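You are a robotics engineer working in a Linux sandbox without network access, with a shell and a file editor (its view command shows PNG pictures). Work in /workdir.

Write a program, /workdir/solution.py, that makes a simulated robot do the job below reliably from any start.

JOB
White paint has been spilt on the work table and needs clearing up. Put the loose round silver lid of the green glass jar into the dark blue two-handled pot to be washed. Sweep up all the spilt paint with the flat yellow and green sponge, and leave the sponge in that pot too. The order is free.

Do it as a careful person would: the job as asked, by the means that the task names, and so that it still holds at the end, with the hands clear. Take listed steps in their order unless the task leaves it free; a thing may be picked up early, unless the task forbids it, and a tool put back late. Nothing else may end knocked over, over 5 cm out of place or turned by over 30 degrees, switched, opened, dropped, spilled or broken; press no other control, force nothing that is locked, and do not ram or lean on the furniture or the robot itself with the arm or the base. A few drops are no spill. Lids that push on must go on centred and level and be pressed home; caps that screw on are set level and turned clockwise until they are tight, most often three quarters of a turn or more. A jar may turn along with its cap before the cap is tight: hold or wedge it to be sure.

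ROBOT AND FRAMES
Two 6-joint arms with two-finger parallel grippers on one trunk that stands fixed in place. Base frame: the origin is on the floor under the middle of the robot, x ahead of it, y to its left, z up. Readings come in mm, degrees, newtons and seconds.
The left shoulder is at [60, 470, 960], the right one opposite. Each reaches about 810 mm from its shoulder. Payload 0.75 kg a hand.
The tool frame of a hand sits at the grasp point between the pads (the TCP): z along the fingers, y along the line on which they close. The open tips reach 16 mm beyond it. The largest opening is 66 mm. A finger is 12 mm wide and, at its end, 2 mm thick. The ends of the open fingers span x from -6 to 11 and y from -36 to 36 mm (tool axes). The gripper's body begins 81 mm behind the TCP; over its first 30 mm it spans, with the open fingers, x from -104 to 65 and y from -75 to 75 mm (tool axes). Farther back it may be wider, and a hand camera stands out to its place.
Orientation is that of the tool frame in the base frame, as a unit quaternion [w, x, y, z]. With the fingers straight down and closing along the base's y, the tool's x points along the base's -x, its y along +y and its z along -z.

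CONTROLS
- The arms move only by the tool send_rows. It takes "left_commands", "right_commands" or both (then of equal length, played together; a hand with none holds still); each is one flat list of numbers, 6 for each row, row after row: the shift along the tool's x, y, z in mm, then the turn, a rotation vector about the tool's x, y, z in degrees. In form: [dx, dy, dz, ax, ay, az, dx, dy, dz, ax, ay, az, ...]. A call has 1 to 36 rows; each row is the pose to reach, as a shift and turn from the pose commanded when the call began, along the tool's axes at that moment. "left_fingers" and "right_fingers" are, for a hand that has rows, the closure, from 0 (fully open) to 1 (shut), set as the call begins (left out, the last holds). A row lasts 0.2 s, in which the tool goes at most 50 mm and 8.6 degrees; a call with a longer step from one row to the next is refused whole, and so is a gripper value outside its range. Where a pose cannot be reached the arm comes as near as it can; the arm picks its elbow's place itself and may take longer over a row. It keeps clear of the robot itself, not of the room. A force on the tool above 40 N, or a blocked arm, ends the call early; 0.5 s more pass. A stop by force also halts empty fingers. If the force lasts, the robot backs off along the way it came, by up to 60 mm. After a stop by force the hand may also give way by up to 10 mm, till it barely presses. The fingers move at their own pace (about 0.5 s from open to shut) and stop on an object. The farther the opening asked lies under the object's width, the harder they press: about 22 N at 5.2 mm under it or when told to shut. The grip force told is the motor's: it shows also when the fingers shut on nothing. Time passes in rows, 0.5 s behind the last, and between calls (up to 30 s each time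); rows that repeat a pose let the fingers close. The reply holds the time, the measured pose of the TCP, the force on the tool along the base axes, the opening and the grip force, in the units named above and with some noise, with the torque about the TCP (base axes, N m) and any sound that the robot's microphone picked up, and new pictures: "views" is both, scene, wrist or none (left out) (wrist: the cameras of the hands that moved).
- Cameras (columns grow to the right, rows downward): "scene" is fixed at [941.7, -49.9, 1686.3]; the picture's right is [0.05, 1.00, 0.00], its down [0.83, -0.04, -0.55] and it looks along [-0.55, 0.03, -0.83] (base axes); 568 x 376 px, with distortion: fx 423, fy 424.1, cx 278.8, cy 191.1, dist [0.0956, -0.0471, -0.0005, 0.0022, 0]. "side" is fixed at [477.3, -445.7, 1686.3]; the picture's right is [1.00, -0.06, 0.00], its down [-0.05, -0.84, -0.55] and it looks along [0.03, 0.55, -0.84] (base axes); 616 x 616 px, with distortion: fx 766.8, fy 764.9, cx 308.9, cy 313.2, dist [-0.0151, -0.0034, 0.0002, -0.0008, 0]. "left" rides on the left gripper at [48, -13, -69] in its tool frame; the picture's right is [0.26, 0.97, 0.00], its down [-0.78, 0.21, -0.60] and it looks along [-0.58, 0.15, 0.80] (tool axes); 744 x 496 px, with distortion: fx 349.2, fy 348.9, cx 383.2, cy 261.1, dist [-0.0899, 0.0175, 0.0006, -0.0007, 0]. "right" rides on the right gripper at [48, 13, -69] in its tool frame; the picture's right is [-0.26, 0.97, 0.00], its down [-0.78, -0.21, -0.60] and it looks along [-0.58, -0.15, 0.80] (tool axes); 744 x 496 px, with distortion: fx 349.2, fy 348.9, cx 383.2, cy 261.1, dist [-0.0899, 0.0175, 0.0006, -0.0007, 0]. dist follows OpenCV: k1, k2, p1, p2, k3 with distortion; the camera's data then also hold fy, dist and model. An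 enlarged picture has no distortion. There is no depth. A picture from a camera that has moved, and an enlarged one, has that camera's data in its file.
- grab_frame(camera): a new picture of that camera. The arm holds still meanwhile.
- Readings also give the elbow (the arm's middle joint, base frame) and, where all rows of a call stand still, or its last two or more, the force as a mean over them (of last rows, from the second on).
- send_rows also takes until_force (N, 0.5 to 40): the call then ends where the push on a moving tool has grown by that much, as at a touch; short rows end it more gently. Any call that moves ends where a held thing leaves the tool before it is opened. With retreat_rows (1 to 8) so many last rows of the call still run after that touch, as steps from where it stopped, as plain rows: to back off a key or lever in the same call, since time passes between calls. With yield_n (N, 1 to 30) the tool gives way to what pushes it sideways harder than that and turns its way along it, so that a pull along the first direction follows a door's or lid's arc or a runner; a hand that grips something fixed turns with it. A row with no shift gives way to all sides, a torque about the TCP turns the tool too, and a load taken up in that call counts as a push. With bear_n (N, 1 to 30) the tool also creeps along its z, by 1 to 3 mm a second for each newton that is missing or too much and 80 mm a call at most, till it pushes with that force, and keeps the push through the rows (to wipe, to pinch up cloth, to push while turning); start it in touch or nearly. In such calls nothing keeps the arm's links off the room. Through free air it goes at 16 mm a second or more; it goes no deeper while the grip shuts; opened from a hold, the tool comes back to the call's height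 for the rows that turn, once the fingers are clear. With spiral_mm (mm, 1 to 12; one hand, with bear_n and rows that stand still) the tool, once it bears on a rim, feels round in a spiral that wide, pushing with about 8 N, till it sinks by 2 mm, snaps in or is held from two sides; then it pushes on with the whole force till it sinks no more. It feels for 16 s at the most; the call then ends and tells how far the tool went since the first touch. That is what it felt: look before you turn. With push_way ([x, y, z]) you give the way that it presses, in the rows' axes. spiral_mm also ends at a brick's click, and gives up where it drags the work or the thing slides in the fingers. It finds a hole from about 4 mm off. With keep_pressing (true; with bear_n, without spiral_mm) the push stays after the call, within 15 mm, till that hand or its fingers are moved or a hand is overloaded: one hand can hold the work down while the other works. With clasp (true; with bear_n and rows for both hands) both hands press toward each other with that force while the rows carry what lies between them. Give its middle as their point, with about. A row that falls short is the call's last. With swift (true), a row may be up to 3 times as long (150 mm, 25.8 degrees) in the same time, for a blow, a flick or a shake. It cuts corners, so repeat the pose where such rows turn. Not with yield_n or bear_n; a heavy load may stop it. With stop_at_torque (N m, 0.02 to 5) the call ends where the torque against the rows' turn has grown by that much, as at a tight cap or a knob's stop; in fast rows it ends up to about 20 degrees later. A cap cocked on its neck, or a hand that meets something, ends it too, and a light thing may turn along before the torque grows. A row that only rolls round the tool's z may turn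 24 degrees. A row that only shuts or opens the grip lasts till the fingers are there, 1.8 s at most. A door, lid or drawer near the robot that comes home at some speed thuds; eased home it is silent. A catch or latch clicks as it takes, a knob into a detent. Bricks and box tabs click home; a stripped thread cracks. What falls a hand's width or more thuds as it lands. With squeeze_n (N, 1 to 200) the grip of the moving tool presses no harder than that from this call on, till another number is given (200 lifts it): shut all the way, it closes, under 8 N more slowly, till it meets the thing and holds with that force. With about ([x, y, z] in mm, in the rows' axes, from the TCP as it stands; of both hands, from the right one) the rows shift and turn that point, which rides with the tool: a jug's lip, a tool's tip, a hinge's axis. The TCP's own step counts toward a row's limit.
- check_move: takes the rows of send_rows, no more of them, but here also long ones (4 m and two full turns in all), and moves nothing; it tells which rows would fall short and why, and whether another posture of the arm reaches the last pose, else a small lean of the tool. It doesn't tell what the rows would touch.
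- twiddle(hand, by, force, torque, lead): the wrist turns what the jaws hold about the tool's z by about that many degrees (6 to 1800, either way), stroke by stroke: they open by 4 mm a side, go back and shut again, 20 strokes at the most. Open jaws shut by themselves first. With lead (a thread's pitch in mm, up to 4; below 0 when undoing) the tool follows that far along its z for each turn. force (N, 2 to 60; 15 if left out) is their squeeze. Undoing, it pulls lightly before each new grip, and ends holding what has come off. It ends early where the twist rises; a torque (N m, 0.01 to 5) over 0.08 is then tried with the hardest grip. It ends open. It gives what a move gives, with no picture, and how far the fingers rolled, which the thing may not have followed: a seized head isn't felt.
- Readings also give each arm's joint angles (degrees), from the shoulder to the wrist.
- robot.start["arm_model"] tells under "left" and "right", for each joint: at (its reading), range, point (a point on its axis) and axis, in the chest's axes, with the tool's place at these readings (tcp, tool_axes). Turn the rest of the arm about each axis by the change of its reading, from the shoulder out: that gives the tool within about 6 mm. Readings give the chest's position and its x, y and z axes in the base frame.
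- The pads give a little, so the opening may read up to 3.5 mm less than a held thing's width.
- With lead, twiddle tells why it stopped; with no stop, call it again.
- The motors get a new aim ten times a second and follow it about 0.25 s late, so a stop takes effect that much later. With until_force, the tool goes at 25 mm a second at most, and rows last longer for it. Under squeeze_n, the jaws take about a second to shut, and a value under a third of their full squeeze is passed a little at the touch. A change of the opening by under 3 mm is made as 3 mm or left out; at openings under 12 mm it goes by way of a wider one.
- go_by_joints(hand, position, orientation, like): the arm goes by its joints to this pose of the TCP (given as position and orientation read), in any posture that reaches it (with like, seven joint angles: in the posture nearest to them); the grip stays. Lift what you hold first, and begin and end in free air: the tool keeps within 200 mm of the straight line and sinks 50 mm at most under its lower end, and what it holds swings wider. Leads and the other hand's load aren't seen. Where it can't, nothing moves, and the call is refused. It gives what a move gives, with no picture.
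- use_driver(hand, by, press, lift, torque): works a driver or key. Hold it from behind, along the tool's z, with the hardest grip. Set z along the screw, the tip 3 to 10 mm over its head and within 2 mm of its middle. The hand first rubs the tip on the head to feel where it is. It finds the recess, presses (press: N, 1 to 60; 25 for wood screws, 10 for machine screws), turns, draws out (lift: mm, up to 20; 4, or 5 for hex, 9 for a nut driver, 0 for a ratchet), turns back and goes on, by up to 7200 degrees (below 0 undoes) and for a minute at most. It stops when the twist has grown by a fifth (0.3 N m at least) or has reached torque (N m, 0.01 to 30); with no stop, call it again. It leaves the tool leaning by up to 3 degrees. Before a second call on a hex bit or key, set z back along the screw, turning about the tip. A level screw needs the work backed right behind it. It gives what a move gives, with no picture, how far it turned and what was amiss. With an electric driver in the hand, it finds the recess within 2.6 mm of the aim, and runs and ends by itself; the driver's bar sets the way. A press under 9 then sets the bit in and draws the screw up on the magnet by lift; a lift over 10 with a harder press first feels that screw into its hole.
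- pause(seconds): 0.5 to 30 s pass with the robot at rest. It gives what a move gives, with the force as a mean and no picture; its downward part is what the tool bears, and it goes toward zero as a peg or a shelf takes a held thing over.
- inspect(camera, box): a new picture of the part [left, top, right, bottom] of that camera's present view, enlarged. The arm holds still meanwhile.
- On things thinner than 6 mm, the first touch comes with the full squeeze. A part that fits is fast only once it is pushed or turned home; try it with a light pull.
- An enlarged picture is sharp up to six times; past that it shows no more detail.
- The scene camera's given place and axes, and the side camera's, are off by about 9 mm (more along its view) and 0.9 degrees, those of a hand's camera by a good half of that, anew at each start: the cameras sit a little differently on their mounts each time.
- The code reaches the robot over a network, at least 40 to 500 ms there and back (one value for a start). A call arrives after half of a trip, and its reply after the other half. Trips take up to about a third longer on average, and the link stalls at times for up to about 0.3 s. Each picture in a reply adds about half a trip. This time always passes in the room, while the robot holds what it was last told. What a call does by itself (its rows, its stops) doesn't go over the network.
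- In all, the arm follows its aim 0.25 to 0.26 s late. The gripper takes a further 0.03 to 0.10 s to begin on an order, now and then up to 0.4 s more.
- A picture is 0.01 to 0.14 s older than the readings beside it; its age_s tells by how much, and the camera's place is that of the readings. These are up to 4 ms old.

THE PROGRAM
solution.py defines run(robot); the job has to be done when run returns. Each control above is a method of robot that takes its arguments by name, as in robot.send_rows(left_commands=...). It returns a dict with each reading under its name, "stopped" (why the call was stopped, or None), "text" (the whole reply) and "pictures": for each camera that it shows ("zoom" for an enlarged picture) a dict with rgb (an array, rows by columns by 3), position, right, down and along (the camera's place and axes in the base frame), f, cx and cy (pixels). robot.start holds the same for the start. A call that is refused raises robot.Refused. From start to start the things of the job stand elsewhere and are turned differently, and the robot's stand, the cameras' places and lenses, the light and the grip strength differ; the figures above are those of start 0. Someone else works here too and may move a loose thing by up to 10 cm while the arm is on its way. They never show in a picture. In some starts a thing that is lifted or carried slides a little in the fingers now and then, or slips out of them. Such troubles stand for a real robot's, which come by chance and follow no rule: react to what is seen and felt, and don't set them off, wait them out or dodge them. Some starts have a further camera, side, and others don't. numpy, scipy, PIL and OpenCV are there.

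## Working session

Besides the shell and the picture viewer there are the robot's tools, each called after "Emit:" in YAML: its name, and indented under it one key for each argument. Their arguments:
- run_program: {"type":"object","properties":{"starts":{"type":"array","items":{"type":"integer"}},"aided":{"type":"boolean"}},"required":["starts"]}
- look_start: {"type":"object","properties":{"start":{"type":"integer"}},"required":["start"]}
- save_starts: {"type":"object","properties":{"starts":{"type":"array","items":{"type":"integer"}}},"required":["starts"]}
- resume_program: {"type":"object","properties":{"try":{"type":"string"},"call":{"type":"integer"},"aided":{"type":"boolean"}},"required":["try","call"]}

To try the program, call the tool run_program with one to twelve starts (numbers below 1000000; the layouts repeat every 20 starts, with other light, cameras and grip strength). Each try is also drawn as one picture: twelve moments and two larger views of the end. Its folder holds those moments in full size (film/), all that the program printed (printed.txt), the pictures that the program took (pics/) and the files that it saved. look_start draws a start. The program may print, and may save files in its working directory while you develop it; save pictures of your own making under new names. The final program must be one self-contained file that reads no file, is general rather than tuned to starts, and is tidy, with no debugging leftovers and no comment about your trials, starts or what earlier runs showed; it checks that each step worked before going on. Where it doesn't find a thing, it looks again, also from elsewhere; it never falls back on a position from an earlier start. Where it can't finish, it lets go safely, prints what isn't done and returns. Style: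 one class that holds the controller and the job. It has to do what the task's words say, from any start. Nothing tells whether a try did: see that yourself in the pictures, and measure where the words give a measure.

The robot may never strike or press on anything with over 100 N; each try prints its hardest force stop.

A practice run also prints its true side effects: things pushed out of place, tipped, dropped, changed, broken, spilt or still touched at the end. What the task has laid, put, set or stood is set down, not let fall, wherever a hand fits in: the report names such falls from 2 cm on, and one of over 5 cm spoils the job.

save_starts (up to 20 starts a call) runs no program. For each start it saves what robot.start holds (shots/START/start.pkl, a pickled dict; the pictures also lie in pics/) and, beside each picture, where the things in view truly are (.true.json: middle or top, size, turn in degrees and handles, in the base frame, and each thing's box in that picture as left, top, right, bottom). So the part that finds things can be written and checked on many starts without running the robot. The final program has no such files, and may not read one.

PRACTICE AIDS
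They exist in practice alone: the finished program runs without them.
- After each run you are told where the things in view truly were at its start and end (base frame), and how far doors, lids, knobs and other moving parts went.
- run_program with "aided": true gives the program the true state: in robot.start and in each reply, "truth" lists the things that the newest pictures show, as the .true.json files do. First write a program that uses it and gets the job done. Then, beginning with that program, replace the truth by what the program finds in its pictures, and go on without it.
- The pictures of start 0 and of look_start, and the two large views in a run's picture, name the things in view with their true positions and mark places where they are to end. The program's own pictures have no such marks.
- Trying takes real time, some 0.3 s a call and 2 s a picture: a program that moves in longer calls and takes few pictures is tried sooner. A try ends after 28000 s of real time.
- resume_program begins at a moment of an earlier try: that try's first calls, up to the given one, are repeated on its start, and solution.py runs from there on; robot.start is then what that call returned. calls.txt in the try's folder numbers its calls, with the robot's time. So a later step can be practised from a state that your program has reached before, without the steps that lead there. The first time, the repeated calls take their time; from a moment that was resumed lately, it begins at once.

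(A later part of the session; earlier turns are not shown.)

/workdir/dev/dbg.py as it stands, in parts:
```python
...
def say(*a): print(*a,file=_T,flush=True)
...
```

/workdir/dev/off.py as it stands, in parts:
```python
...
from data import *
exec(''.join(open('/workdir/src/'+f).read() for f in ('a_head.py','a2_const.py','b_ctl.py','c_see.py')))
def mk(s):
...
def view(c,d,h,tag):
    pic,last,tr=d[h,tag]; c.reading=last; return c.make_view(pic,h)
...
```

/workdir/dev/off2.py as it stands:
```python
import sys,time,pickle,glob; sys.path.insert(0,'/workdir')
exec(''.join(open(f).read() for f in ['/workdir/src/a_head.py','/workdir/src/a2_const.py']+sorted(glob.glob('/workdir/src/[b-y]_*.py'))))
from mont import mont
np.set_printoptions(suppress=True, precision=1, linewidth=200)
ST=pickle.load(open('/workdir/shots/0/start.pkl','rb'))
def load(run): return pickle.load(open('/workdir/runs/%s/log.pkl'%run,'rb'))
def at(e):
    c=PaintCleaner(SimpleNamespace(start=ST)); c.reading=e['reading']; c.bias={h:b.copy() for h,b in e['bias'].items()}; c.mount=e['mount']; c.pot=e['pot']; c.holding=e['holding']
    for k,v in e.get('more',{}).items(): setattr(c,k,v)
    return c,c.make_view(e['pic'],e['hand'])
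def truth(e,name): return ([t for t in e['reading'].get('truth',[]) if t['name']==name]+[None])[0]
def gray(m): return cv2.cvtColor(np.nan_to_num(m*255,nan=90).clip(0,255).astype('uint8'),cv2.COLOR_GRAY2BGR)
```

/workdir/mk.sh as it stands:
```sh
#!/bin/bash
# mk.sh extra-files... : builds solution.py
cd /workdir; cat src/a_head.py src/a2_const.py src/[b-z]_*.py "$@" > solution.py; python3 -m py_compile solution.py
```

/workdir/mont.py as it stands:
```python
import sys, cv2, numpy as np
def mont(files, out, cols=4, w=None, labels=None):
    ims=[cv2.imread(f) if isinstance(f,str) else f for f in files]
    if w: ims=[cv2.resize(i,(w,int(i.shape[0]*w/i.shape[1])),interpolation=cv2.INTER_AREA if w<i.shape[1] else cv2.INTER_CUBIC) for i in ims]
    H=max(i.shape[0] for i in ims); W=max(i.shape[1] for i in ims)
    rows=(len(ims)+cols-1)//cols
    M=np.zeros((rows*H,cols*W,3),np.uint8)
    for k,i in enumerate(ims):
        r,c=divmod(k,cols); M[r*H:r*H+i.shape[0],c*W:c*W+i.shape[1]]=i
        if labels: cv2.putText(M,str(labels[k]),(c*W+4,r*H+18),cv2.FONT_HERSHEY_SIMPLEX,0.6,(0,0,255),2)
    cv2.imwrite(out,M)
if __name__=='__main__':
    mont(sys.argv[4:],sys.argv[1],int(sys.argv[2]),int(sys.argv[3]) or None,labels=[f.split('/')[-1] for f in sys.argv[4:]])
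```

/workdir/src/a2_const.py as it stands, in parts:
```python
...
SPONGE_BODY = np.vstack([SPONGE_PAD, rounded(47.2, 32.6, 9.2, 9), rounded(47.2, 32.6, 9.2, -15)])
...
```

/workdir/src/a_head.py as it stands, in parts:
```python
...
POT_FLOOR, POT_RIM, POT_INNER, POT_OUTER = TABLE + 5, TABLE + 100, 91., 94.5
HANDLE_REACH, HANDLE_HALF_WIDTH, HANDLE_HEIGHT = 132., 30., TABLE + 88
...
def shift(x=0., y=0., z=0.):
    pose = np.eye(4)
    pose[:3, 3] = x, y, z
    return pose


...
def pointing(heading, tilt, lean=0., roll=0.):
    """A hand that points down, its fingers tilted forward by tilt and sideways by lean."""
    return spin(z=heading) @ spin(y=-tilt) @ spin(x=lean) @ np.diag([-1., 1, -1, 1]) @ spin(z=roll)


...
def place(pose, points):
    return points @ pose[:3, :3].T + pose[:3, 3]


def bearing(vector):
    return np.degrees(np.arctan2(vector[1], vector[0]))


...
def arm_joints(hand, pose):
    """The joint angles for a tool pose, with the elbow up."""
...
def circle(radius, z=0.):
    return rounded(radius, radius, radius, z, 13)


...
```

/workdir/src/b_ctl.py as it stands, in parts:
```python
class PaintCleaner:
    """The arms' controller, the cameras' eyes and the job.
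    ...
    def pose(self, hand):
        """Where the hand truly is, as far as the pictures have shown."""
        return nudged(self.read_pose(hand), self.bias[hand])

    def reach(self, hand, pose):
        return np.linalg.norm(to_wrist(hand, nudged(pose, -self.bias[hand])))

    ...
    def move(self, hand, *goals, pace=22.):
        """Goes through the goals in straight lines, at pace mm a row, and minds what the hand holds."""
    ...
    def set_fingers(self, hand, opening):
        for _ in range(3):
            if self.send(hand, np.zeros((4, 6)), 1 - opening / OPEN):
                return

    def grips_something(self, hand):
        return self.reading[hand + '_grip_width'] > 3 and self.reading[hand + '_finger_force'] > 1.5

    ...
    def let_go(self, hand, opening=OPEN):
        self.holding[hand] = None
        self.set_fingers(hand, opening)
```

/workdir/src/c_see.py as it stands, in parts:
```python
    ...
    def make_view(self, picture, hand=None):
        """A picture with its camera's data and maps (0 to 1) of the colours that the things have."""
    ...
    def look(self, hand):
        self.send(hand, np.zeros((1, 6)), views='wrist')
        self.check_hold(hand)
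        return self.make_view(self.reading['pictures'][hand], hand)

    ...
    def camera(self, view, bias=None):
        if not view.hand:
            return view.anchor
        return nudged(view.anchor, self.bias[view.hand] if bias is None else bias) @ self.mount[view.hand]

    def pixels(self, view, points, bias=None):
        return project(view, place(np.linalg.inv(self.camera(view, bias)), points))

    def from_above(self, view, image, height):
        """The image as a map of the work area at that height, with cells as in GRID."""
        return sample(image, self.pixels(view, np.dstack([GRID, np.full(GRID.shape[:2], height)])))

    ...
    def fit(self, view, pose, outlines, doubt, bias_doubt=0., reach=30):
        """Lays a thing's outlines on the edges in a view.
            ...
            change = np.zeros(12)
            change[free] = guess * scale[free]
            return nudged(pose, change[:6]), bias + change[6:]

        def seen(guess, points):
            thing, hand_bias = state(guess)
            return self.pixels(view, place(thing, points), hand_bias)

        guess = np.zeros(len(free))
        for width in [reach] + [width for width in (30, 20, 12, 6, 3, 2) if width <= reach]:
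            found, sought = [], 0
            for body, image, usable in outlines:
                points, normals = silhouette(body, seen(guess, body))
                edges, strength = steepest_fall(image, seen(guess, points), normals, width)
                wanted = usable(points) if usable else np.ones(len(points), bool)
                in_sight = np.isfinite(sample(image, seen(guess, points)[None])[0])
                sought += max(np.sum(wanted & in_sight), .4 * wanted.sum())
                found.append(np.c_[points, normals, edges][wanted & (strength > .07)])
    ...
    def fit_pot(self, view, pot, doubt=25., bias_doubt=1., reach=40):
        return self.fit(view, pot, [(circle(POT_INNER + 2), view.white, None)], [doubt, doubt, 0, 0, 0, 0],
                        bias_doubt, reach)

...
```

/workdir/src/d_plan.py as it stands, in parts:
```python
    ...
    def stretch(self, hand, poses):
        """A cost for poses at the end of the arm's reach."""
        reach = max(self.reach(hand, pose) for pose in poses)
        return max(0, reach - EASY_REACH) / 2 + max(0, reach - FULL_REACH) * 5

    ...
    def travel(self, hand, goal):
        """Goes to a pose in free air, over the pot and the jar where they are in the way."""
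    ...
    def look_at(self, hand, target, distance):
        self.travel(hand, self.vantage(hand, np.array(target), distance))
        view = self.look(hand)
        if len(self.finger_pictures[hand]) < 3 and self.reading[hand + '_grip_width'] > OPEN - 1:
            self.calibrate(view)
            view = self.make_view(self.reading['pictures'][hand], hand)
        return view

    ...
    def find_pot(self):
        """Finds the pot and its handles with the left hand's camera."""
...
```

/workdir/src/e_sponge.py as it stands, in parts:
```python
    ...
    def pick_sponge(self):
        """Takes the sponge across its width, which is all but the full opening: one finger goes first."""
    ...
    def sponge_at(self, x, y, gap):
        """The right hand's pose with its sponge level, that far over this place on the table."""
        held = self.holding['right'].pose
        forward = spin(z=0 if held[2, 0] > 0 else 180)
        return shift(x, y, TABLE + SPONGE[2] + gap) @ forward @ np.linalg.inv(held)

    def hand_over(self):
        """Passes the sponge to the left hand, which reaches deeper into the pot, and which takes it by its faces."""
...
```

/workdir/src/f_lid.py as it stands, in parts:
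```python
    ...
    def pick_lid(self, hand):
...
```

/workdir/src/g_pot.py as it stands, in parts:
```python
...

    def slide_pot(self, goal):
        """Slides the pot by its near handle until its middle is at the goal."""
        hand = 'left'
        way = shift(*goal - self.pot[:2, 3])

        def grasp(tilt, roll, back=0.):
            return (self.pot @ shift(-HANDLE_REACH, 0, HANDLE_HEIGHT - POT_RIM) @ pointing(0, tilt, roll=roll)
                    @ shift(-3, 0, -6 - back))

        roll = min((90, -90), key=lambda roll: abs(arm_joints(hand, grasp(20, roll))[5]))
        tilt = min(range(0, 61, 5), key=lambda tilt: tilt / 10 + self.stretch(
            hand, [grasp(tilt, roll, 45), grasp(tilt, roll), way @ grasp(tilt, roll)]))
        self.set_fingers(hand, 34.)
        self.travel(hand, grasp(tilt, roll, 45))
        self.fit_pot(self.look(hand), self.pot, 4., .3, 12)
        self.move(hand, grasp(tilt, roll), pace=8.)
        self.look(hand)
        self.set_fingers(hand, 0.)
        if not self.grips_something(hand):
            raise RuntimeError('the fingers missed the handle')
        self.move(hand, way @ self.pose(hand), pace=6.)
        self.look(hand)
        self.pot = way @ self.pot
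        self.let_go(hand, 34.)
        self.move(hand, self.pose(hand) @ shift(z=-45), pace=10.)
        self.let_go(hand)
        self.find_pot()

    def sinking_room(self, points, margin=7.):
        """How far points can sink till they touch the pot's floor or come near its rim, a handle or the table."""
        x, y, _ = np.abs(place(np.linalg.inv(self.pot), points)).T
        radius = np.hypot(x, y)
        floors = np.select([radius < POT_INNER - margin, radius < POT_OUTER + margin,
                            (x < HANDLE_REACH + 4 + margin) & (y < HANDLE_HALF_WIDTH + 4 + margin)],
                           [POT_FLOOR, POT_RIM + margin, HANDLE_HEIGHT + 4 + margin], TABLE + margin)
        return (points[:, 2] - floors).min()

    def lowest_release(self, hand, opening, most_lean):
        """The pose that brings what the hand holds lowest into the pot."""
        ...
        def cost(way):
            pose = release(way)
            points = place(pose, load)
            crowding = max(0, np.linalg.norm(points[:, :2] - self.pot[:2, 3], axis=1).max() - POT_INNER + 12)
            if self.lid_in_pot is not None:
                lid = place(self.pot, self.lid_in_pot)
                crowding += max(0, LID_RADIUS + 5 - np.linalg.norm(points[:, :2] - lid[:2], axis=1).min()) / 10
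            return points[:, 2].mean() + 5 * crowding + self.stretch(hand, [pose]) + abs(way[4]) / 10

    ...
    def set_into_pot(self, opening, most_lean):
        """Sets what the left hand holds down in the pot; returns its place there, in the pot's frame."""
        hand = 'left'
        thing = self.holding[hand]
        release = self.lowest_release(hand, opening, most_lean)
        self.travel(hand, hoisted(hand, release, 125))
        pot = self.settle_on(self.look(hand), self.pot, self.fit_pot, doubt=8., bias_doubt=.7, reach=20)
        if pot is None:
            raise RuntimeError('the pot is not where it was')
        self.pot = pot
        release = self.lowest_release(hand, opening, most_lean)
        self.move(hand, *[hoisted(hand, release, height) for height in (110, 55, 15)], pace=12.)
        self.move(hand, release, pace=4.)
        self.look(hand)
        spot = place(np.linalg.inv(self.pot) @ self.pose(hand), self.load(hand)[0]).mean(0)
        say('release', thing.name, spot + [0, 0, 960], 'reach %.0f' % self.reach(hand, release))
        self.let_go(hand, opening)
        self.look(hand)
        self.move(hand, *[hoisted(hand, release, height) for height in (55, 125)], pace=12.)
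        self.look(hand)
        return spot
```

View /workdir/runs/017_start30/film.png

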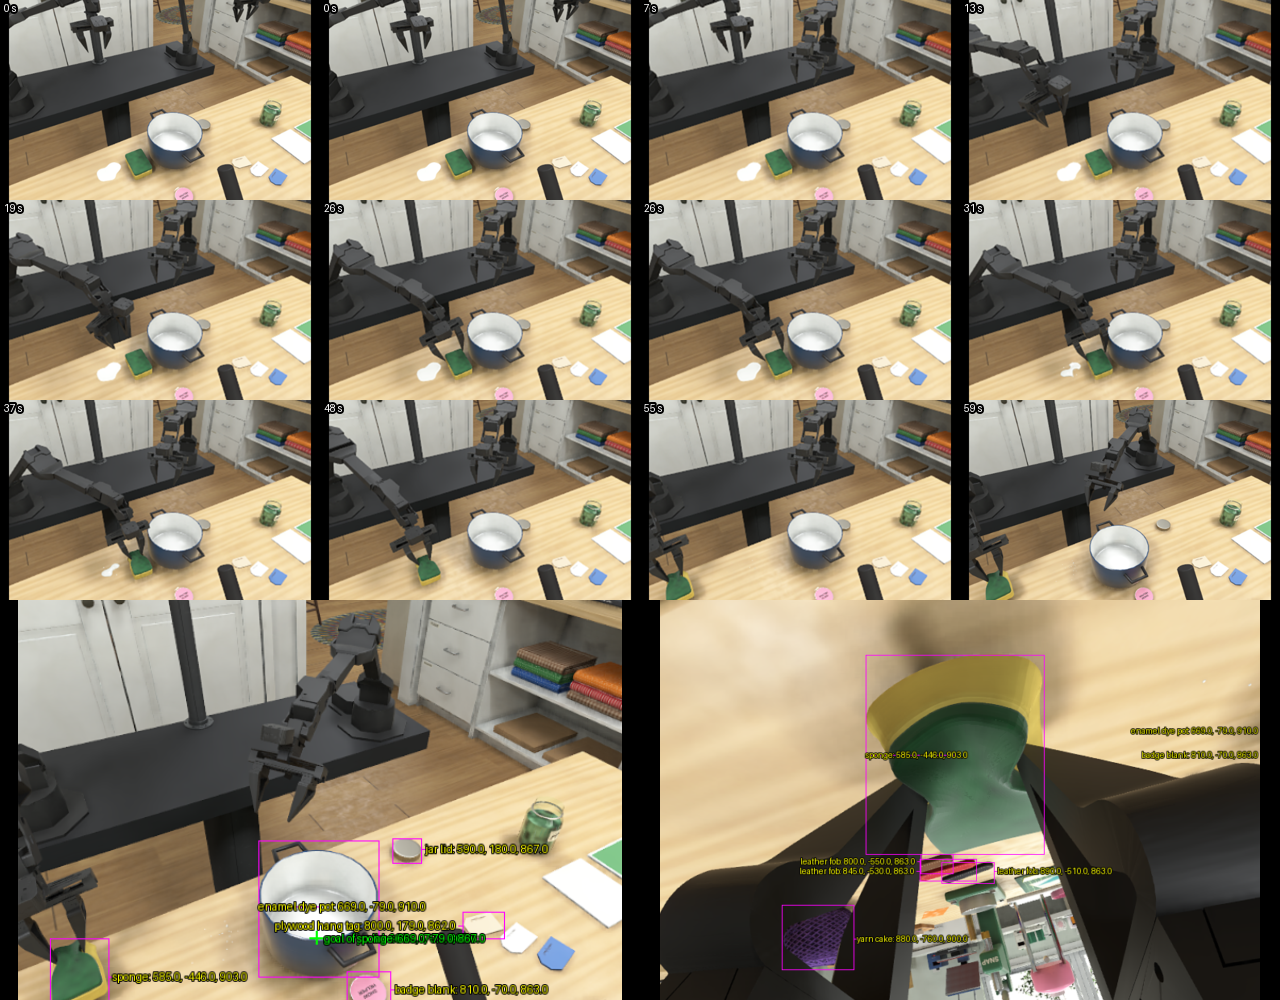

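```bash
cd /workdir; python3 - <<'E'
from dev.ed import *
cut('g_pot.py','    def slide_pot','    def sinking_room','''    def handle_grasp(self, way, back=0.):
        """A hand with the bar of the near handle between its fingertips."""
        tilt, lean, roll = way
        return (self.pot @ shift(-HANDLE_REACH, lean / 5, HANDLE_HEIGHT - POT_RIM) @ pointing(0, tilt, lean, roll)
                @ shift(-3, 0, -5 - back))

    def slide_pot(self, hand, goal):
        """Slides the pot by its near handle until its middle is at the goal."""
        slide = shift(*goal - self.pot[:2, 3])

        def cost(way):
            poses = [self.handle_grasp(way, 45), self.handle_grasp(way), slide @ self.handle_grasp(way)]
            return self.stretch(hand, poses) + np.hypot(*way[:2]) / 10 + abs(arm_joints(hand, poses[1])[5]) / 50

        way = min(product(range(0, 61, 5), range(-40, 41, 5), (90, -90)), key=cost)
        say('way', way)
        self.set_fingers(hand, 34.)
        self.travel(hand, self.handle_grasp(way, 45))
        self.fit_pot(self.look(hand), self.pot, 4., .3, 12)
        self.move(hand, self.handle_grasp(way), pace=8.)
        self.look(hand)
        self.set_fingers(hand, 0.)
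        if not self.grips_something(hand):
            raise RuntimeError('the fingers missed the handle')
        self.move(hand, slide @ self.pose(hand), pace=6.)
        self.look(hand)
        self.pot = slide @ self.pot
        self.let_go(hand, 34.)
        self.move(hand, self.pose(hand) @ shift(z=-45), pace=10.)
        self.let_go(hand)
        self.find_pot()

''')
E
cat > dev/x2.py <<'E'
def run(robot):
    c=PaintCleaner(robot); h='right'
    def tr(n='enamel dye pot'): 
        t=[t for t in c.reading.get('truth',[]) if t['name']==n]; return np.array(t[0]['centre']) if t else None
    c.find_pot()
    home=c.pot[:2,3].copy(); c.slide_pot('left',home+[-38,28]); print('slid',home+[-38,28],c.pot[:2,3],tr(),round(bearing(c.pot[:2,0])))
    c.pick_lid('left'); c.lid_in_pot=c.set_into_pot(66,25); c.let_go('left')
    c.pick_sponge()
    P=np.array([605,[t for t in robot.start['truth'] if t['name']=='jar lid'][0]['centre'][1]-430.])
    S=lambda y,g,x=0: c.sponge_at(P[0]+x,P[1]+y,g)
    c.move(h,S(70,25)); c.move(h,S(70,-8),S(-20,-8),S(-20,20),S(-75,20),S(-75,-8),S(10,-8),S(10,20),S(40,20),S(40,-8),S(40,25),pace=12.)
    c.move(h,S(-200,30,-15))
    for tgt,d in (((P[0],P[1],860),330),):
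        v=c.look_at('left',tgt,d); q=c.pixels(v,np.r_[P,860]+np.array([[a,b,0] for a in (-70,90) for b in (-130,130)])); box=np.clip(np.r_[q.min(0),q.max(0)],0,[744,496,744,496])
        z=robot.inspect(camera='left',box=[int(x) for x in box])['pictures']['zoom']; c.make_view(z,'left')
    c.find_pot()
    c.hand_over(); c.move('right',shift(450,-300,1100)@pointing(20,30)); c.set_into_pot(50,1); c.let_go('left')
    c.find_pot(); c.slide_pot('left',home)
E
./mk.sh dev/x2.py dev/dbg.py
```

```text
(no output)
```

Emit:
run_program:
  starts: [21,30,27]
  aided: true

```text
start 21: the program ran to its end; ended at 62 s after 27 calls; force stops 0; side effects: jar/cap is still touched; picture: runs/018_start21/film.png
truly, at the start (base frame, mm): jar lid middle [590.0, 230.0, 867.0], turned 90.0 degrees; enamel dye pot middle [655.0, 70.0, 910.0], turned -180.0 degrees; sponge middle [632.0, -85.0, 876.0]
truly, at the end (base frame, mm): jar lid middle [665.0, 94.0, 1010.0], turned 78.0 degrees; enamel dye pot middle [614.0, 95.0, 910.0], turned 178.0 degrees; sponge middle [632.0, -85.0, 876.0]; badge blank middle [810.0, -20.0, 863.0], turned -90.0 degrees; plywood hang tag middle [800.0, 229.0, 862.0], turned -101.0 degrees; pigment jar middle [757.0, 335.0, 914.0], turned -41.0 degrees; plywood hang tag middle [850.0, 259.0, 862.0], turned -79.0 degrees; badge blank middle [840.0, -95.0, 863.0], turned -90.0 degrees; pattern weight middle [950.0, 60.0, 880.0], turned -144.0 degrees; badge blank middle [810.0, -170.0, 863.0], turned -90.0 degrees; pattern weight middle [1025.0, 80.0, 880.0], turned 2.0 degrees; hole punch ram middle [1038.0, 230.0, 989.0], slid to -0.0 (shut 0.0, open 42.0); hole punch lever middle [1030.0, 230.0, 1133.0], turned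 to -0.0 degrees (shut 0.0, open 43.0); coat button middle [800.0, -285.0, 862.0], turned 142.0 degrees; badge press ram middle [1048.0, -100.0, 972.0], slid to -0.0 (shut 0.0, open 42.0); embossing folder middle [840.0, 470.0, 862.0], turned 90.0 degrees
truly, parts that move: hole punch ram slides from 0 (shut) to 42 (open) mm: -0 at the start, -0 to -0 on the way, -0 at the end; hole punch lever turns from 0 (shut) to 43 (open) degrees: -0 at the start, -0 to -0 on the way, -0 at the end; badge press ram slides from 0 (shut) to 42 (open) mm: -0 at the start, -0 to -0 on the way, -0 at the end
slid [614.1 100.5] [611.7  96.9] [614.  95. 910.] -2
EXC RuntimeError('the pot is not where it was') [('run', 853), ('set_into_pot', 834)]

start 30: the program ran to its end; ended at 60 s after 27 calls; force stops 0; side effects: jar/cap is still touched; picture: runs/018_start30/film.png
truly, at the start (base frame, mm): jar lid middle [590.0, 180.0, 867.0], turned 90.0 degrees; enamel dye pot middle [634.0, 4.0, 910.0], turned 0.0 degrees; sponge middle [641.0, -144.0, 876.0]
truly, at the end (base frame, mm): jar lid middle [631.0, 25.0, 1032.0], turned 82.0 degrees; enamel dye pot middle [593.0, 29.0, 910.0], turned -2.0 degrees; sponge middle [641.0, -144.0, 876.0]; badge blank middle [810.0, -70.0, 863.0], turned -90.0 degrees; plywood hang tag middle [800.0, 179.0, 862.0], turned -101.0 degrees; badge blank middle [840.0, -145.0, 863.0], turned -90.0 degrees; plywood hang tag middle [850.0, 209.0, 862.0], turned -79.0 degrees; badge blank middle [810.0, -220.0, 863.0], turned -90.0 degrees; pattern weight middle [950.0, 10.0, 880.0], turned -144.0 degrees; plywood hang tag middle [900.0, 239.0, 862.0], turned -75.0 degrees; pigment jar middle [698.0, 431.0, 914.0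], turned 109.0 degrees; pattern weight middle [1025.0, 30.0, 880.0], turned 2.0 degrees; hole punch lever middle [1030.0, 180.0, 1133.0], turned to -0.0 degrees (shut 0.0, open 43.0); coat button middle [800.0, -335.0, 862.0], turned 142.0 degrees; hole punch ram middle [1038.0, 180.0, 989.0], slid to -0.0 (shut 0.0, open 42.0)
truly, parts that move: hole punch lever turns from 0 (shut) to 43 (open) degrees: -0 at the start, -0 to -0 on the way, -0 at the end; hole punch ram slides from 0 (shut) to 42 (open) mm: -0 at the start, -0 to -0 on the way, -0 at the end
slid [593.   36.3] [590.1  31.8] [593.  29. 910.] -4
EXC RuntimeError('the pot is not where it was') [('run', 853), ('set_into_pot', 834)]

start 27: the program ran to its end; ended at 58 s after 28 calls; force stops 0; side effects: jar/cap is still touched; picture: runs/018_start27/film.png
truly, at the start (base frame, mm): jar lid middle [590.0, 230.0, 867.0], turned 90.0 degrees; enamel dye pot middle [682.0, 67.0, 910.0], turned -178.0 degrees; sponge middle [600.0, -90.0, 876.0]
truly, at the end (base frame, mm): jar lid middle [676.0, 95.0, 1028.0], turned 81.0 degrees; enamel dye pot middle [640.0, 90.0, 910.0], turned 180.0 degrees; sponge middle [600.0, -90.0, 876.0]; badge blank middle [810.0, -20.0, 863.0], turned -90.0 degrees; plywood hang tag middle [800.0, 229.0, 862.0], turned -101.0 degrees; plywood hang tag middle [850.0, 259.0, 862.0], turned -79.0 degrees; badge blank middle [840.0, -95.0, 863.0], turned -90.0 degrees; pigment jar middle [693.0, 395.0, 914.0], turned 125.0 degrees; pattern weight middle [950.0, 60.0, 880.0], turned -144.0 degrees; plywood hang tag middle [900.0, 289.0, 862.0], turned -75.0 degrees; badge blank middle [810.0, -170.0, 863.0], turned -90.0 degrees; hole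 punch lever middle [1030.0, 230.0, 1133.0], turned to -0.0 degrees (shut 0.0, open 43.0); hole punch ram middle [1038.0, 230.0, 989.0], slid to -0.0 (shut 0.0, open 42.0); pattern weight middle [1025.0, 80.0, 880.0], turned 2.0 degrees; badge press ram middle [1048.0, -100.0, 972.0], slid to -0.0 (shut 0.0, open 42.0); badge press lever middle [1040.0, -100.0, 1172.0], turned to -0.0 degrees (shut 0.0, open 40.0)
truly, parts that move: hole punch lever turns from 0 (shut) to 43 (open) degrees: -0 at the start, -0 to -0 on the way, -0 at the end; hole punch ram slides from 0 (shut) to 42 (open) mm: -0 at the start, -0 to -0 on the way, -0 at the end; badge press ram slides from 0 (shut) to 42 (open) mm: -0 at the start, -0 to -0 on the way, -0 at the end; badge press lever turns from 0 (shut) to 40 (open) degrees: -0 at the start, -0 to -0 on the way, -0 at the end
slid [640.2  98.8] [638.   92.9] [640.  90. 910.] -2
EXC RuntimeError('the pot is not where it was') [('run', 853), ('set_into_pot', 834)]
```

```bash
cd /workdir; python3 mont.py view/a.png 5 400 $(for s in 21 30 27; do ls runs/018_start$s/v*.jpg | sed -n '3,5p;$p' ; ls runs/018_start$s/film/* | tail -1; done); cut -c1-130 runs/018_start21/dbg.txt | sed -n '5,18p'; tail -qn 2 runs/018_start*/dbg.txt| cut -c1-130
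```

```text
way (15, -15, 90)
   11 l send 34 w 34.0 0.1
   15 l to [507.  80. 995. -94.  14.  16.] e [1.4 0.2 1.8] 0.2 Fz 5.2 w 34.0 0.1
      fit v02 [651.   71.8 960.    0.    0.    0. ] d [-1.2 -0.7  0. ] bias [-3.4 -0.   0.2] q 0.85
   18 l to [519.  68. 953. -94.  14.  16.] e [-0.7 -0.6  0.1] 0.2 Fz 5.2 w 34.0 0.1
   21 l send 0 w 9.4 32.1
   24 l to [481.  95. 953. -94.  14.  16.] e [-0.1  0.5  0.5] 0.7 Fz 0.3 w 9.4 33.2
   26 l send 34 w 34.5 0.1
   29 l to [469. 108. 997. -94.  15.  16.] e [-1.5 -1.5  0.2] 0.3 Fz -6.8 w 34.5 0.0
   30 l send 66 w 66.0 0.0
   34 l to [ 489.  140. 1069.  -39.   18.    0.] e [ 0.1  0.  -0.7] 0.5 Fz -10.6 w 66.0 0.1
      match [614.  98.] 0 0.91
      fit v05 [611.7  96.9 960.    0.    0.    0. ] d [-2.3 -1.1  0. ] bias [-1.8 -0.1  1.5] q 0.92
   40 l to [ 565.  332. 1065.  -17.   10.    0.] e [-1.3  2.1  0.6] 1.2 Fz -11.7 w 66.0 0.0
   61 l to [ 653.   95. 1019.  -71.   42.   32.] e [-0.4 -0.1 -0.6] 0.5 Fz -2.3 w 55.9 32.5
      fit v09 [611.7  96.9 960.    0.    0.   -2. ] d [0. 0. 0.] bias [-2.8 -0.6  1. ] q 0.00
   58 l to [ 666.   95. 1045.  -37.   54.    8.] e [-1.4  0.9 -5.5] 0.7 Fz -7.7 w 56.6 23.7
      fit v09 [638.   92.9 960.    0.    0.   -2. ] d [0. 0. 0.] bias [-0.6 -1.7  1. ] q 0.00
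   60 l to [ 620.   31. 1043.  -44.   54.   10.] e [ 2.3  2.  -1.8] 0.6 Fz -5.4 w 56.3 33.3
      fit v09 [590.1  31.8 960.    0.    0.   -4. ] d [0. 0. 0.] bias [-0.4 -0.2 -0.2] q 0.00
```

View /workdir/view/a.png

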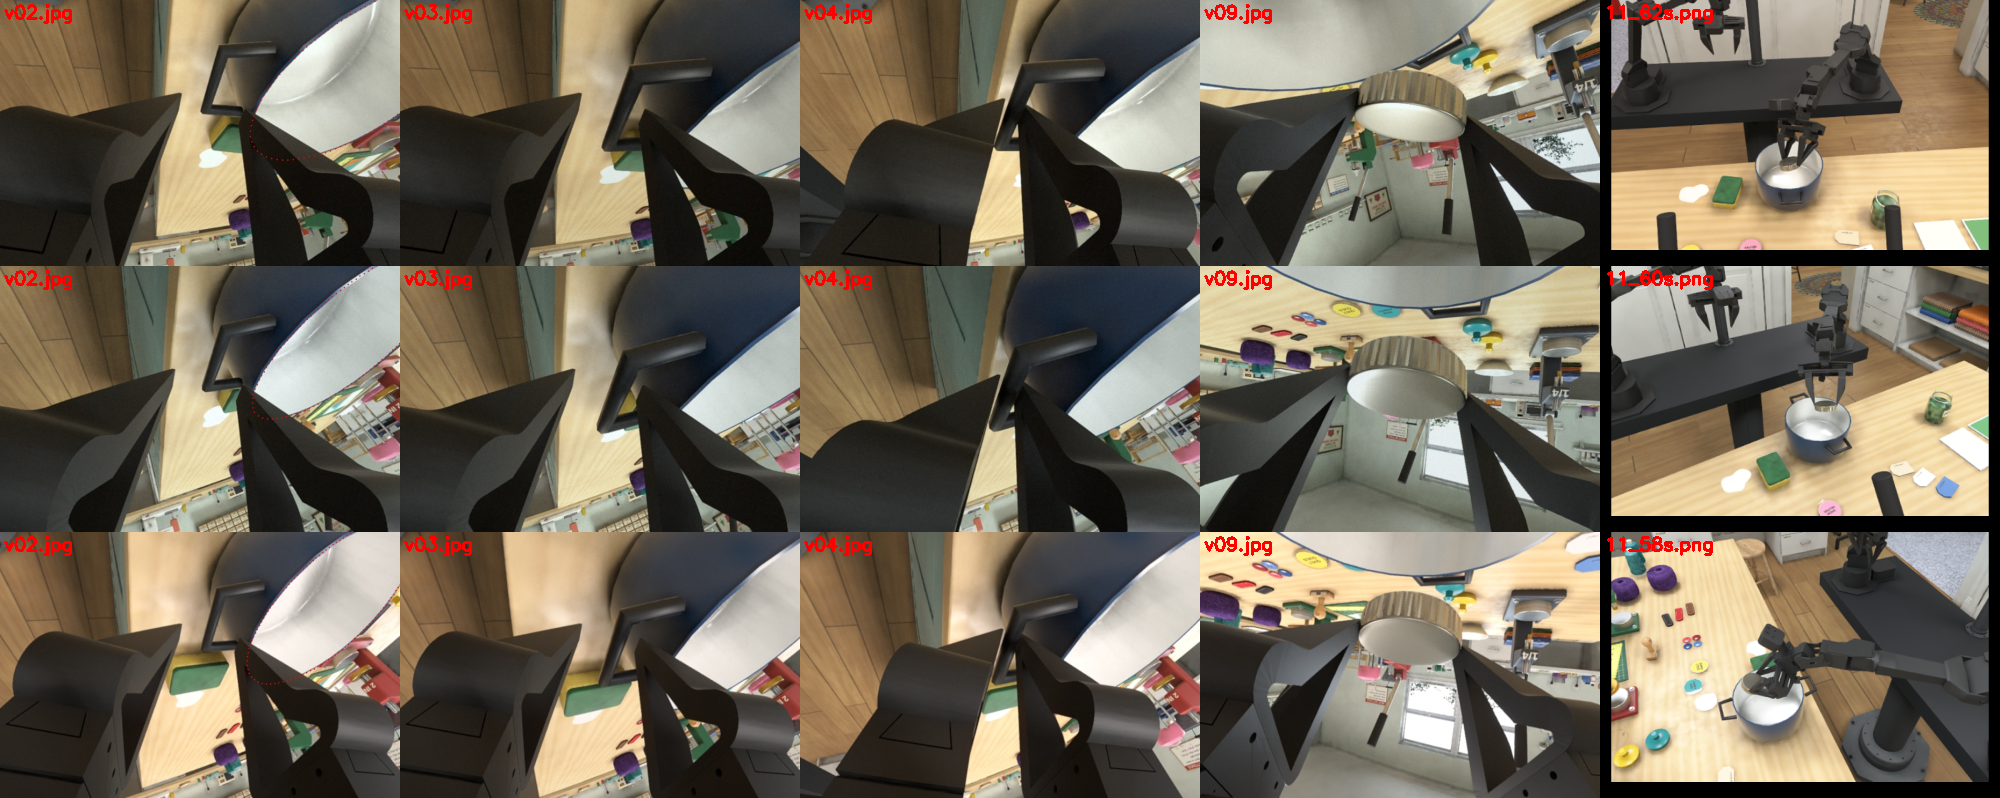

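```bash
cd /workdir; python3 - <<'E'
from dev.ed import *
sub('c_see.py','''        guess = np.zeros(len(free))
''','''        def before_lens(body):
            x, y, z = place(np.linalg.solve(self.camera(view), pose), body).T
            return body[z > .55 * np.hypot(x, y)]

        outlines = [(before_lens(body), image, usable) for body, image, usable in outlines]
        if any(len(body) < 5 for body, _, _ in outlines):
            return pose, bias, 0.
        guess = np.zeros(len(free))
''')
sub('c_see.py','''        return self.fit(view, pot, [(circle(POT_INNER + 2), view.white, None)], [doubt, doubt, 0, 0, 0, 0],
                        bias_doubt, reach)''','''        rim = (circle(POT_INNER + 2), view.white, lambda points: np.linalg.norm(points, axis=1) > POT_INNER + 1)
        return self.fit(view, pot, [rim], [doubt, doubt, 0, 0, 0, 0], bias_doubt, reach)''')
sub('g_pot.py',"abs(way[4]) / 10","np.hypot(way[2], way[4]) / 10")
sub('g_pot.py',"doubt=8., bias_doubt=.7","doubt=4., bias_doubt=.5")
sub('g_pot.py',"        self.let_go(hand, opening)\n","        say('truth',[(t['centre'],t.get('tilt')) for t in self.reading.get('truth',[]) if t['name'] in (thing.name,'jar '+thing.name)], place(self.pot,spot))\n        self.let_go(hand, opening)\n")
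E
./mk.sh dev/x2.py dev/dbg.py
```

```text
(no output)
```

Emit:
run_program:
  starts: [21,30]
  aided: true

```text
start 21: the program ran to its end; ended at 62 s after 27 calls; force stops 0; side effects: jar/cap is still touched; picture: runs/019_start21/film.png
truly, at the start (base frame, mm): jar lid middle [590.0, 230.0, 867.0], turned 90.0 degrees; enamel dye pot middle [655.0, 70.0, 910.0], turned -180.0 degrees; sponge middle [632.0, -85.0, 876.0]
truly, at the end (base frame, mm): jar lid middle [662.0, 98.0, 1007.0], turned 83.0 degrees; enamel dye pot middle [612.0, 94.0, 910.0], turned 178.0 degrees; sponge middle [632.0, -85.0, 876.0]; plywood hang tag middle [800.0, 229.0, 862.0], turned -101.0 degrees; badge blank middle [810.0, -20.0, 863.0], turned -90.0 degrees; pigment jar middle [757.0, 335.0, 914.0], turned -41.0 degrees; plywood hang tag middle [850.0, 259.0, 862.0], turned -79.0 degrees; badge blank middle [840.0, -95.0, 863.0], turned -90.0 degrees; pattern weight middle [950.0, 60.0, 880.0], turned -144.0 degrees; badge blank middle [810.0, -170.0, 863.0], turned -90.0 degrees; pattern weight middle [1025.0, 80.0, 880.0], turned 2.0 degrees; hole punch ram middle [1038.0, 230.0, 989.0], slid to -0.0 (shut 0.0, open 42.0); hole punch lever middle [1030.0, 230.0, 1133.0], turned to -0.0 degrees (shut 0.0, open 43.0); embossing folder middle [840.0, 470.0, 862.0], turned 90.0 degrees; coat button middle [800.0, -285.0, 862.0], turned 142.0 degrees; badge press ram middle [1048.0, -100.0, 972.0], slid to -0.0 (shut 0.0, open 42.0)
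truly, parts that move: hole punch ram slides from 0 (shut) to 42 (open) mm: -0 at the start, -0 to -0 on the way, -0 at the end; hole punch lever turns from 0 (shut) to 43 (open) degrees: -0 at the start, -0 to -0 on the way, -0 at the end; badge press ram slides from 0 (shut) to 42 (open) mm: -0 at the start, -0 to -0 on the way, -0 at the end
slid [614.1 100.3] [609.9  96.1] [612.  94. 910.] 0
EXC RuntimeError('the pot is not where it was') [('run', 861), ('set_into_pot', 841)]

start 30: the program ran to its end; ended at 154 s after 67 calls; force stops 0; side effects: sponge is still touched; jar lid was let fall 4 cm into its place; picture: runs/019_start30/film.png
truly, at the start (base frame, mm): jar lid middle [590.0, 180.0, 867.0], turned 90.0 degrees; enamel dye pot middle [634.0, 4.0, 910.0], turned 0.0 degrees; sponge middle [641.0, -144.0, 876.0]
truly, at the end (base frame, mm): jar lid middle [631.0, 20.0, 871.0], turned 83.0 degrees; enamel dye pot middle [596.0, 28.0, 910.0], turned -3.0 degrees; sponge middle [599.0, -46.0, 1024.0]; badge blank middle [810.0, -70.0, 863.0], turned -90.0 degrees; badge blank middle [840.0, -145.0, 863.0], turned -90.0 degrees; badge blank middle [810.0, -220.0, 863.0], turned -90.0 degrees; plywood hang tag middle [800.0, 179.0, 862.0], turned -101.0 degrees; coat button middle [800.0, -335.0, 862.0], turned 142.0 degrees; coat button middle [835.0, -335.0, 862.0], turned -48.0 degrees; coat button middle [800.0, -370.0, 862.0], turned 56.0 degrees; plywood hang tag middle [850.0, 209.0, 862.0], turned -79.0 degrees
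truly, parts that move: hole punch lever turns from 0 (shut) to 43 (open) degrees: -0 at the start, -0 to -0 on the way, -0 at the end; hole punch ram slides from 0 (shut) to 42 (open) mm: -0 at the start, -0 to -0 on the way, -0 at the end; badge press ram slides from 0 (shut) to 42 (open) mm: -0 at the start, -0 to -0 on the way, -0 at the end
slid [593.  36.] [591.5  30.9] [595.  28. 910.] -4
EXC RuntimeError('the left hand missed the sponge') [('run', 871), ('hand_over', 734)]
```

```bash
cd /workdir; tail -n 2 runs/019_start21/dbg.txt| cut -c1-130; grep -A9 "fit v09" runs/019_start30/dbg.txt | cut -c1-130; tail -n 8 runs/019_start30/dbg.txt| cut -c1-130; R=runs/019_start30; ls $R/*.jpg | wc -l; python3 mont.py view/a.png 4 480 runs/019_start21/v09.jpg $R/v09.jpg $R/v1[012].jpg $(ls $R/v*.jpg | tail -5) $(ls $R/film/* | tail -2)
```

```text
   61 l to [ 651.   98. 1019.  -64.   43.   31.] e [-1.3 -0.7 -2.5] 0.4 Fz -6.0 w 56.1 33.5
      fit v09 [610.8  87.  960.    0.    0.    0. ] d [ 0.9 -9.1  0. ] bias [-3.  -0.6  1.1] q 0.32
      fit v09 [591.7  30.1 960.    0.    0.   -4. ] d [ 0.3 -0.8  0. ] bias [-1.5 -0.2 -0.2] q 1.00
   66 l to [623.  27. 935. -40.  46.   7.] e [ 0.2 -2.8  5.3] 0.5 Fz 1.2 w 56.5 33.0
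   69 l to [623.  27. 920. -40.  45.   7.] e [-0.9 -1.  -1.3] 0.5 Fz 3.3 w 56.5 32.4
release lid [ 37.   -4.8 908.8] reach 586
truth [([629.0, 20.0, 912.0], 12)] [628.4  22.7 908.8]
   72 l send 66 w 65.9 0.0
   76 l to [ 620.   30. 1045.  -41.   55.    8.] e [  3.6   0.8 -13.8] 1.7 Fz -7.3 w 65.9 0.0
   78 l send 66 w 65.9 0.1
   83 r to [ 547. -228. 1057.   28.   18.    0.] e [-0.4 -0.6 -3.5] 0.6 Fz -7.5 w 65.9 0.2
      match [ 634. -150.] 5 1.00
  134 l to [ 461.   80. 1073.  -46.   24.    0.] e [-1.3 -0.8  2.8] 0.7 Fz -1.8 w 65.9 0.0
      match [592.  30.] 0 0.90
      fit v22 [592.7  32.1 960.    0.    0.    0. ] d [0.7 2.1 0. ] bias [-4.7  0.2 -1. ] q 0.88
  140 r to [ 589.  -86. 1030.   70.   75.   12.] e [ 2.7  4.  -7.1] 1.1 Fz -1.6 w 34.2 3.5
  147 l to [ 530.   29. 1084. -151.  -32.   58.] e [ 2.1 -0.4  0.3] 0.2 Fz 0.0 w 65.9 0.0
      fit v23 [ 581.6  -41.2 1046.8   23.5  -23.5   69. ] d [-16.1   4.7  19.6] bias [-4.7  0.2 -1. ] q 0.45
  151 l to [ 569.   -7. 1066. -153.  -20.   65.] e [2.3 1.5 0.1] 0.2 Fz -3.6 w 65.9 0.1
  154 l send 10 w 9.4 0.1
25
```

View /workdir/view/a.png

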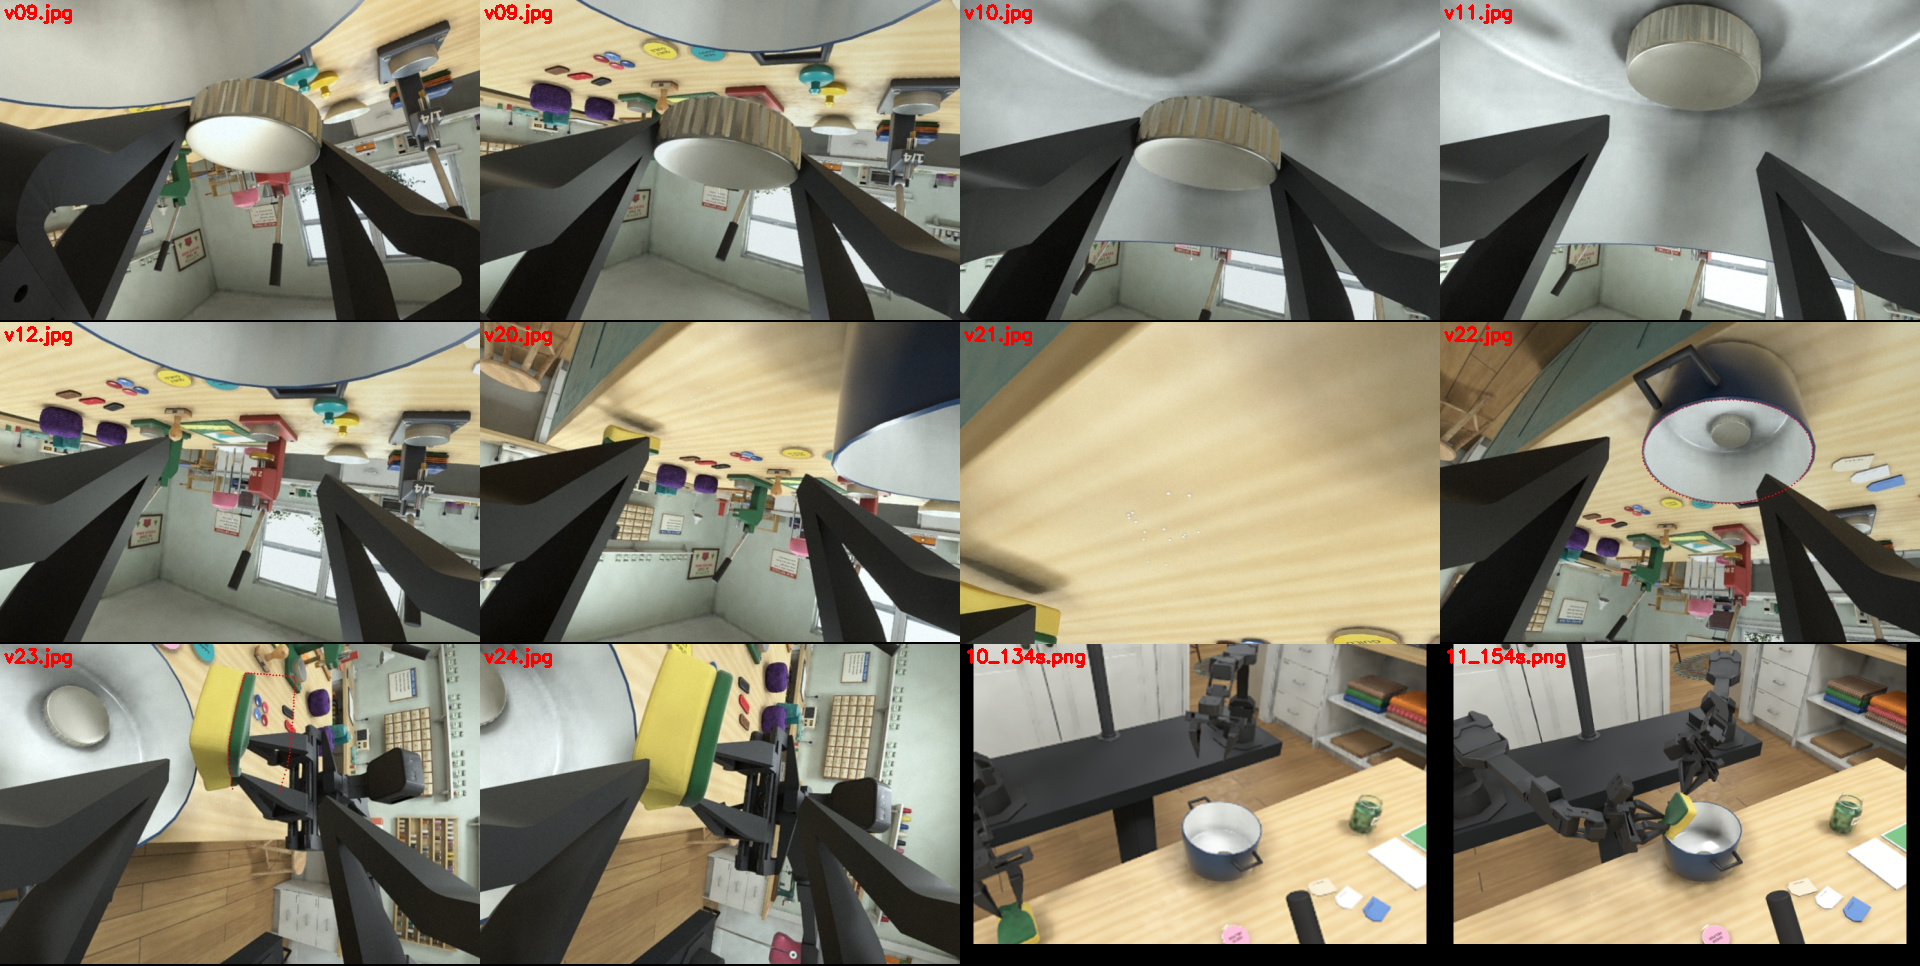

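```bash
cd /workdir/dev; cat > t4.py <<'E'
from off2 import *
import off2; off2.say=print
def draw(im,px,col=(0,0,255)):
    for x in px:
        if np.abs(x).max()<3000: cv2.circle(im,tuple(np.round(x).astype(int).tolist()),2,col,-1)
ims=[]
l=load('019_start21'); c,v=at(l[9]); im=gray(v.white); draw(im,c.pixels(v,place(c.pot,circle(93)))); ims.append(im)
for r in (20,40):
    p,b,q=c.fit_pot(v,c.pot,4,.5,r); print(p[:2,3]-c.pot[:2,3],b,q); draw(im,c.pixels(v,place(p,circle(93)),b),(255,r*6,0))
l=load('019_start30'); c,v=at(l[23]); S=c.pose('right')@c.holding['right'].pose; print(S[:3,3],truth(l[23],'sponge')['centre'])
for m in (v.green,v.vivid):
    im=gray(m); draw(im,c.pixels(v,place(S,SPONGE_BODY))); ims.append(im)
c,v=at(l[21]); d=cv2.GaussianBlur(v.coolness,(0,0),1)-cv2.GaussianBlur(v.coolness,(0,0),8); ims.append(gray(d*5+.3))
d=np.log(v.blue); d=cv2.GaussianBlur(d,(0,0),1)-cv2.GaussianBlur(d,(0,0),8); ims.append(gray(d*5+.3))
c,v=at(l[22]); ims.append(cv2.resize(gray(c.from_above(v,v.blue,875)/255)[:120,230:410],(744,496)))
mont(ims,'/workdir/view/a.png',3,600)
c,v=at(l[9]); c.bias['left'][:]=0
for D in (640,650,660,670,680,690):
    c.pot=shift(590,470-np.sqrt(D*D-530**2),960); t=time.time(); R=c.lowest_release('left',66,25)
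    print(D,place(R,c.load('left')[0]).mean(0)-[*c.pot[:2,3],871],'%.0f'%c.reach('left',R),'%.1fs'%(time.time()-t),Rotation.from_matrix(R[:3,:3]@np.diag([-1,1,-1.])).as_euler('ZYX',degrees=True))
E
python3 t4.py
```

```text
[ 0.9 -9.1] [ 0.   0.  -3.  -0.6  1.1  0. ] 0.31746031746031744
[ 0.9 -9.1] [ 0.   0.  -3.  -0.6  1.1  0. ] 0.31746031746031744
[ 597.7  -45.  1027.4] [597.0, -41.0, 1018.0]
640 [ 40.2 -26.7   2. ] 572 2.2s [-33.9 -35.9   0.2]
650 [ 39.  -30.8   2.7] 580 1.6s [-35.7 -36.8  -1.4]
660 [47.5  3.2 12.6] 572 1.9s [-57.6 -34.   24.9]
670 [47.2 -3.4 12.6] 581 2.2s [-65.5 -33.9  24.8]
680 [48.7 -3.5 20.1] 585 1.6s [-61.4 -38.   24.4]
690 [39.7 -6.7 38.4] 586 1.5s [-42.5 -44.7   8.5]
```

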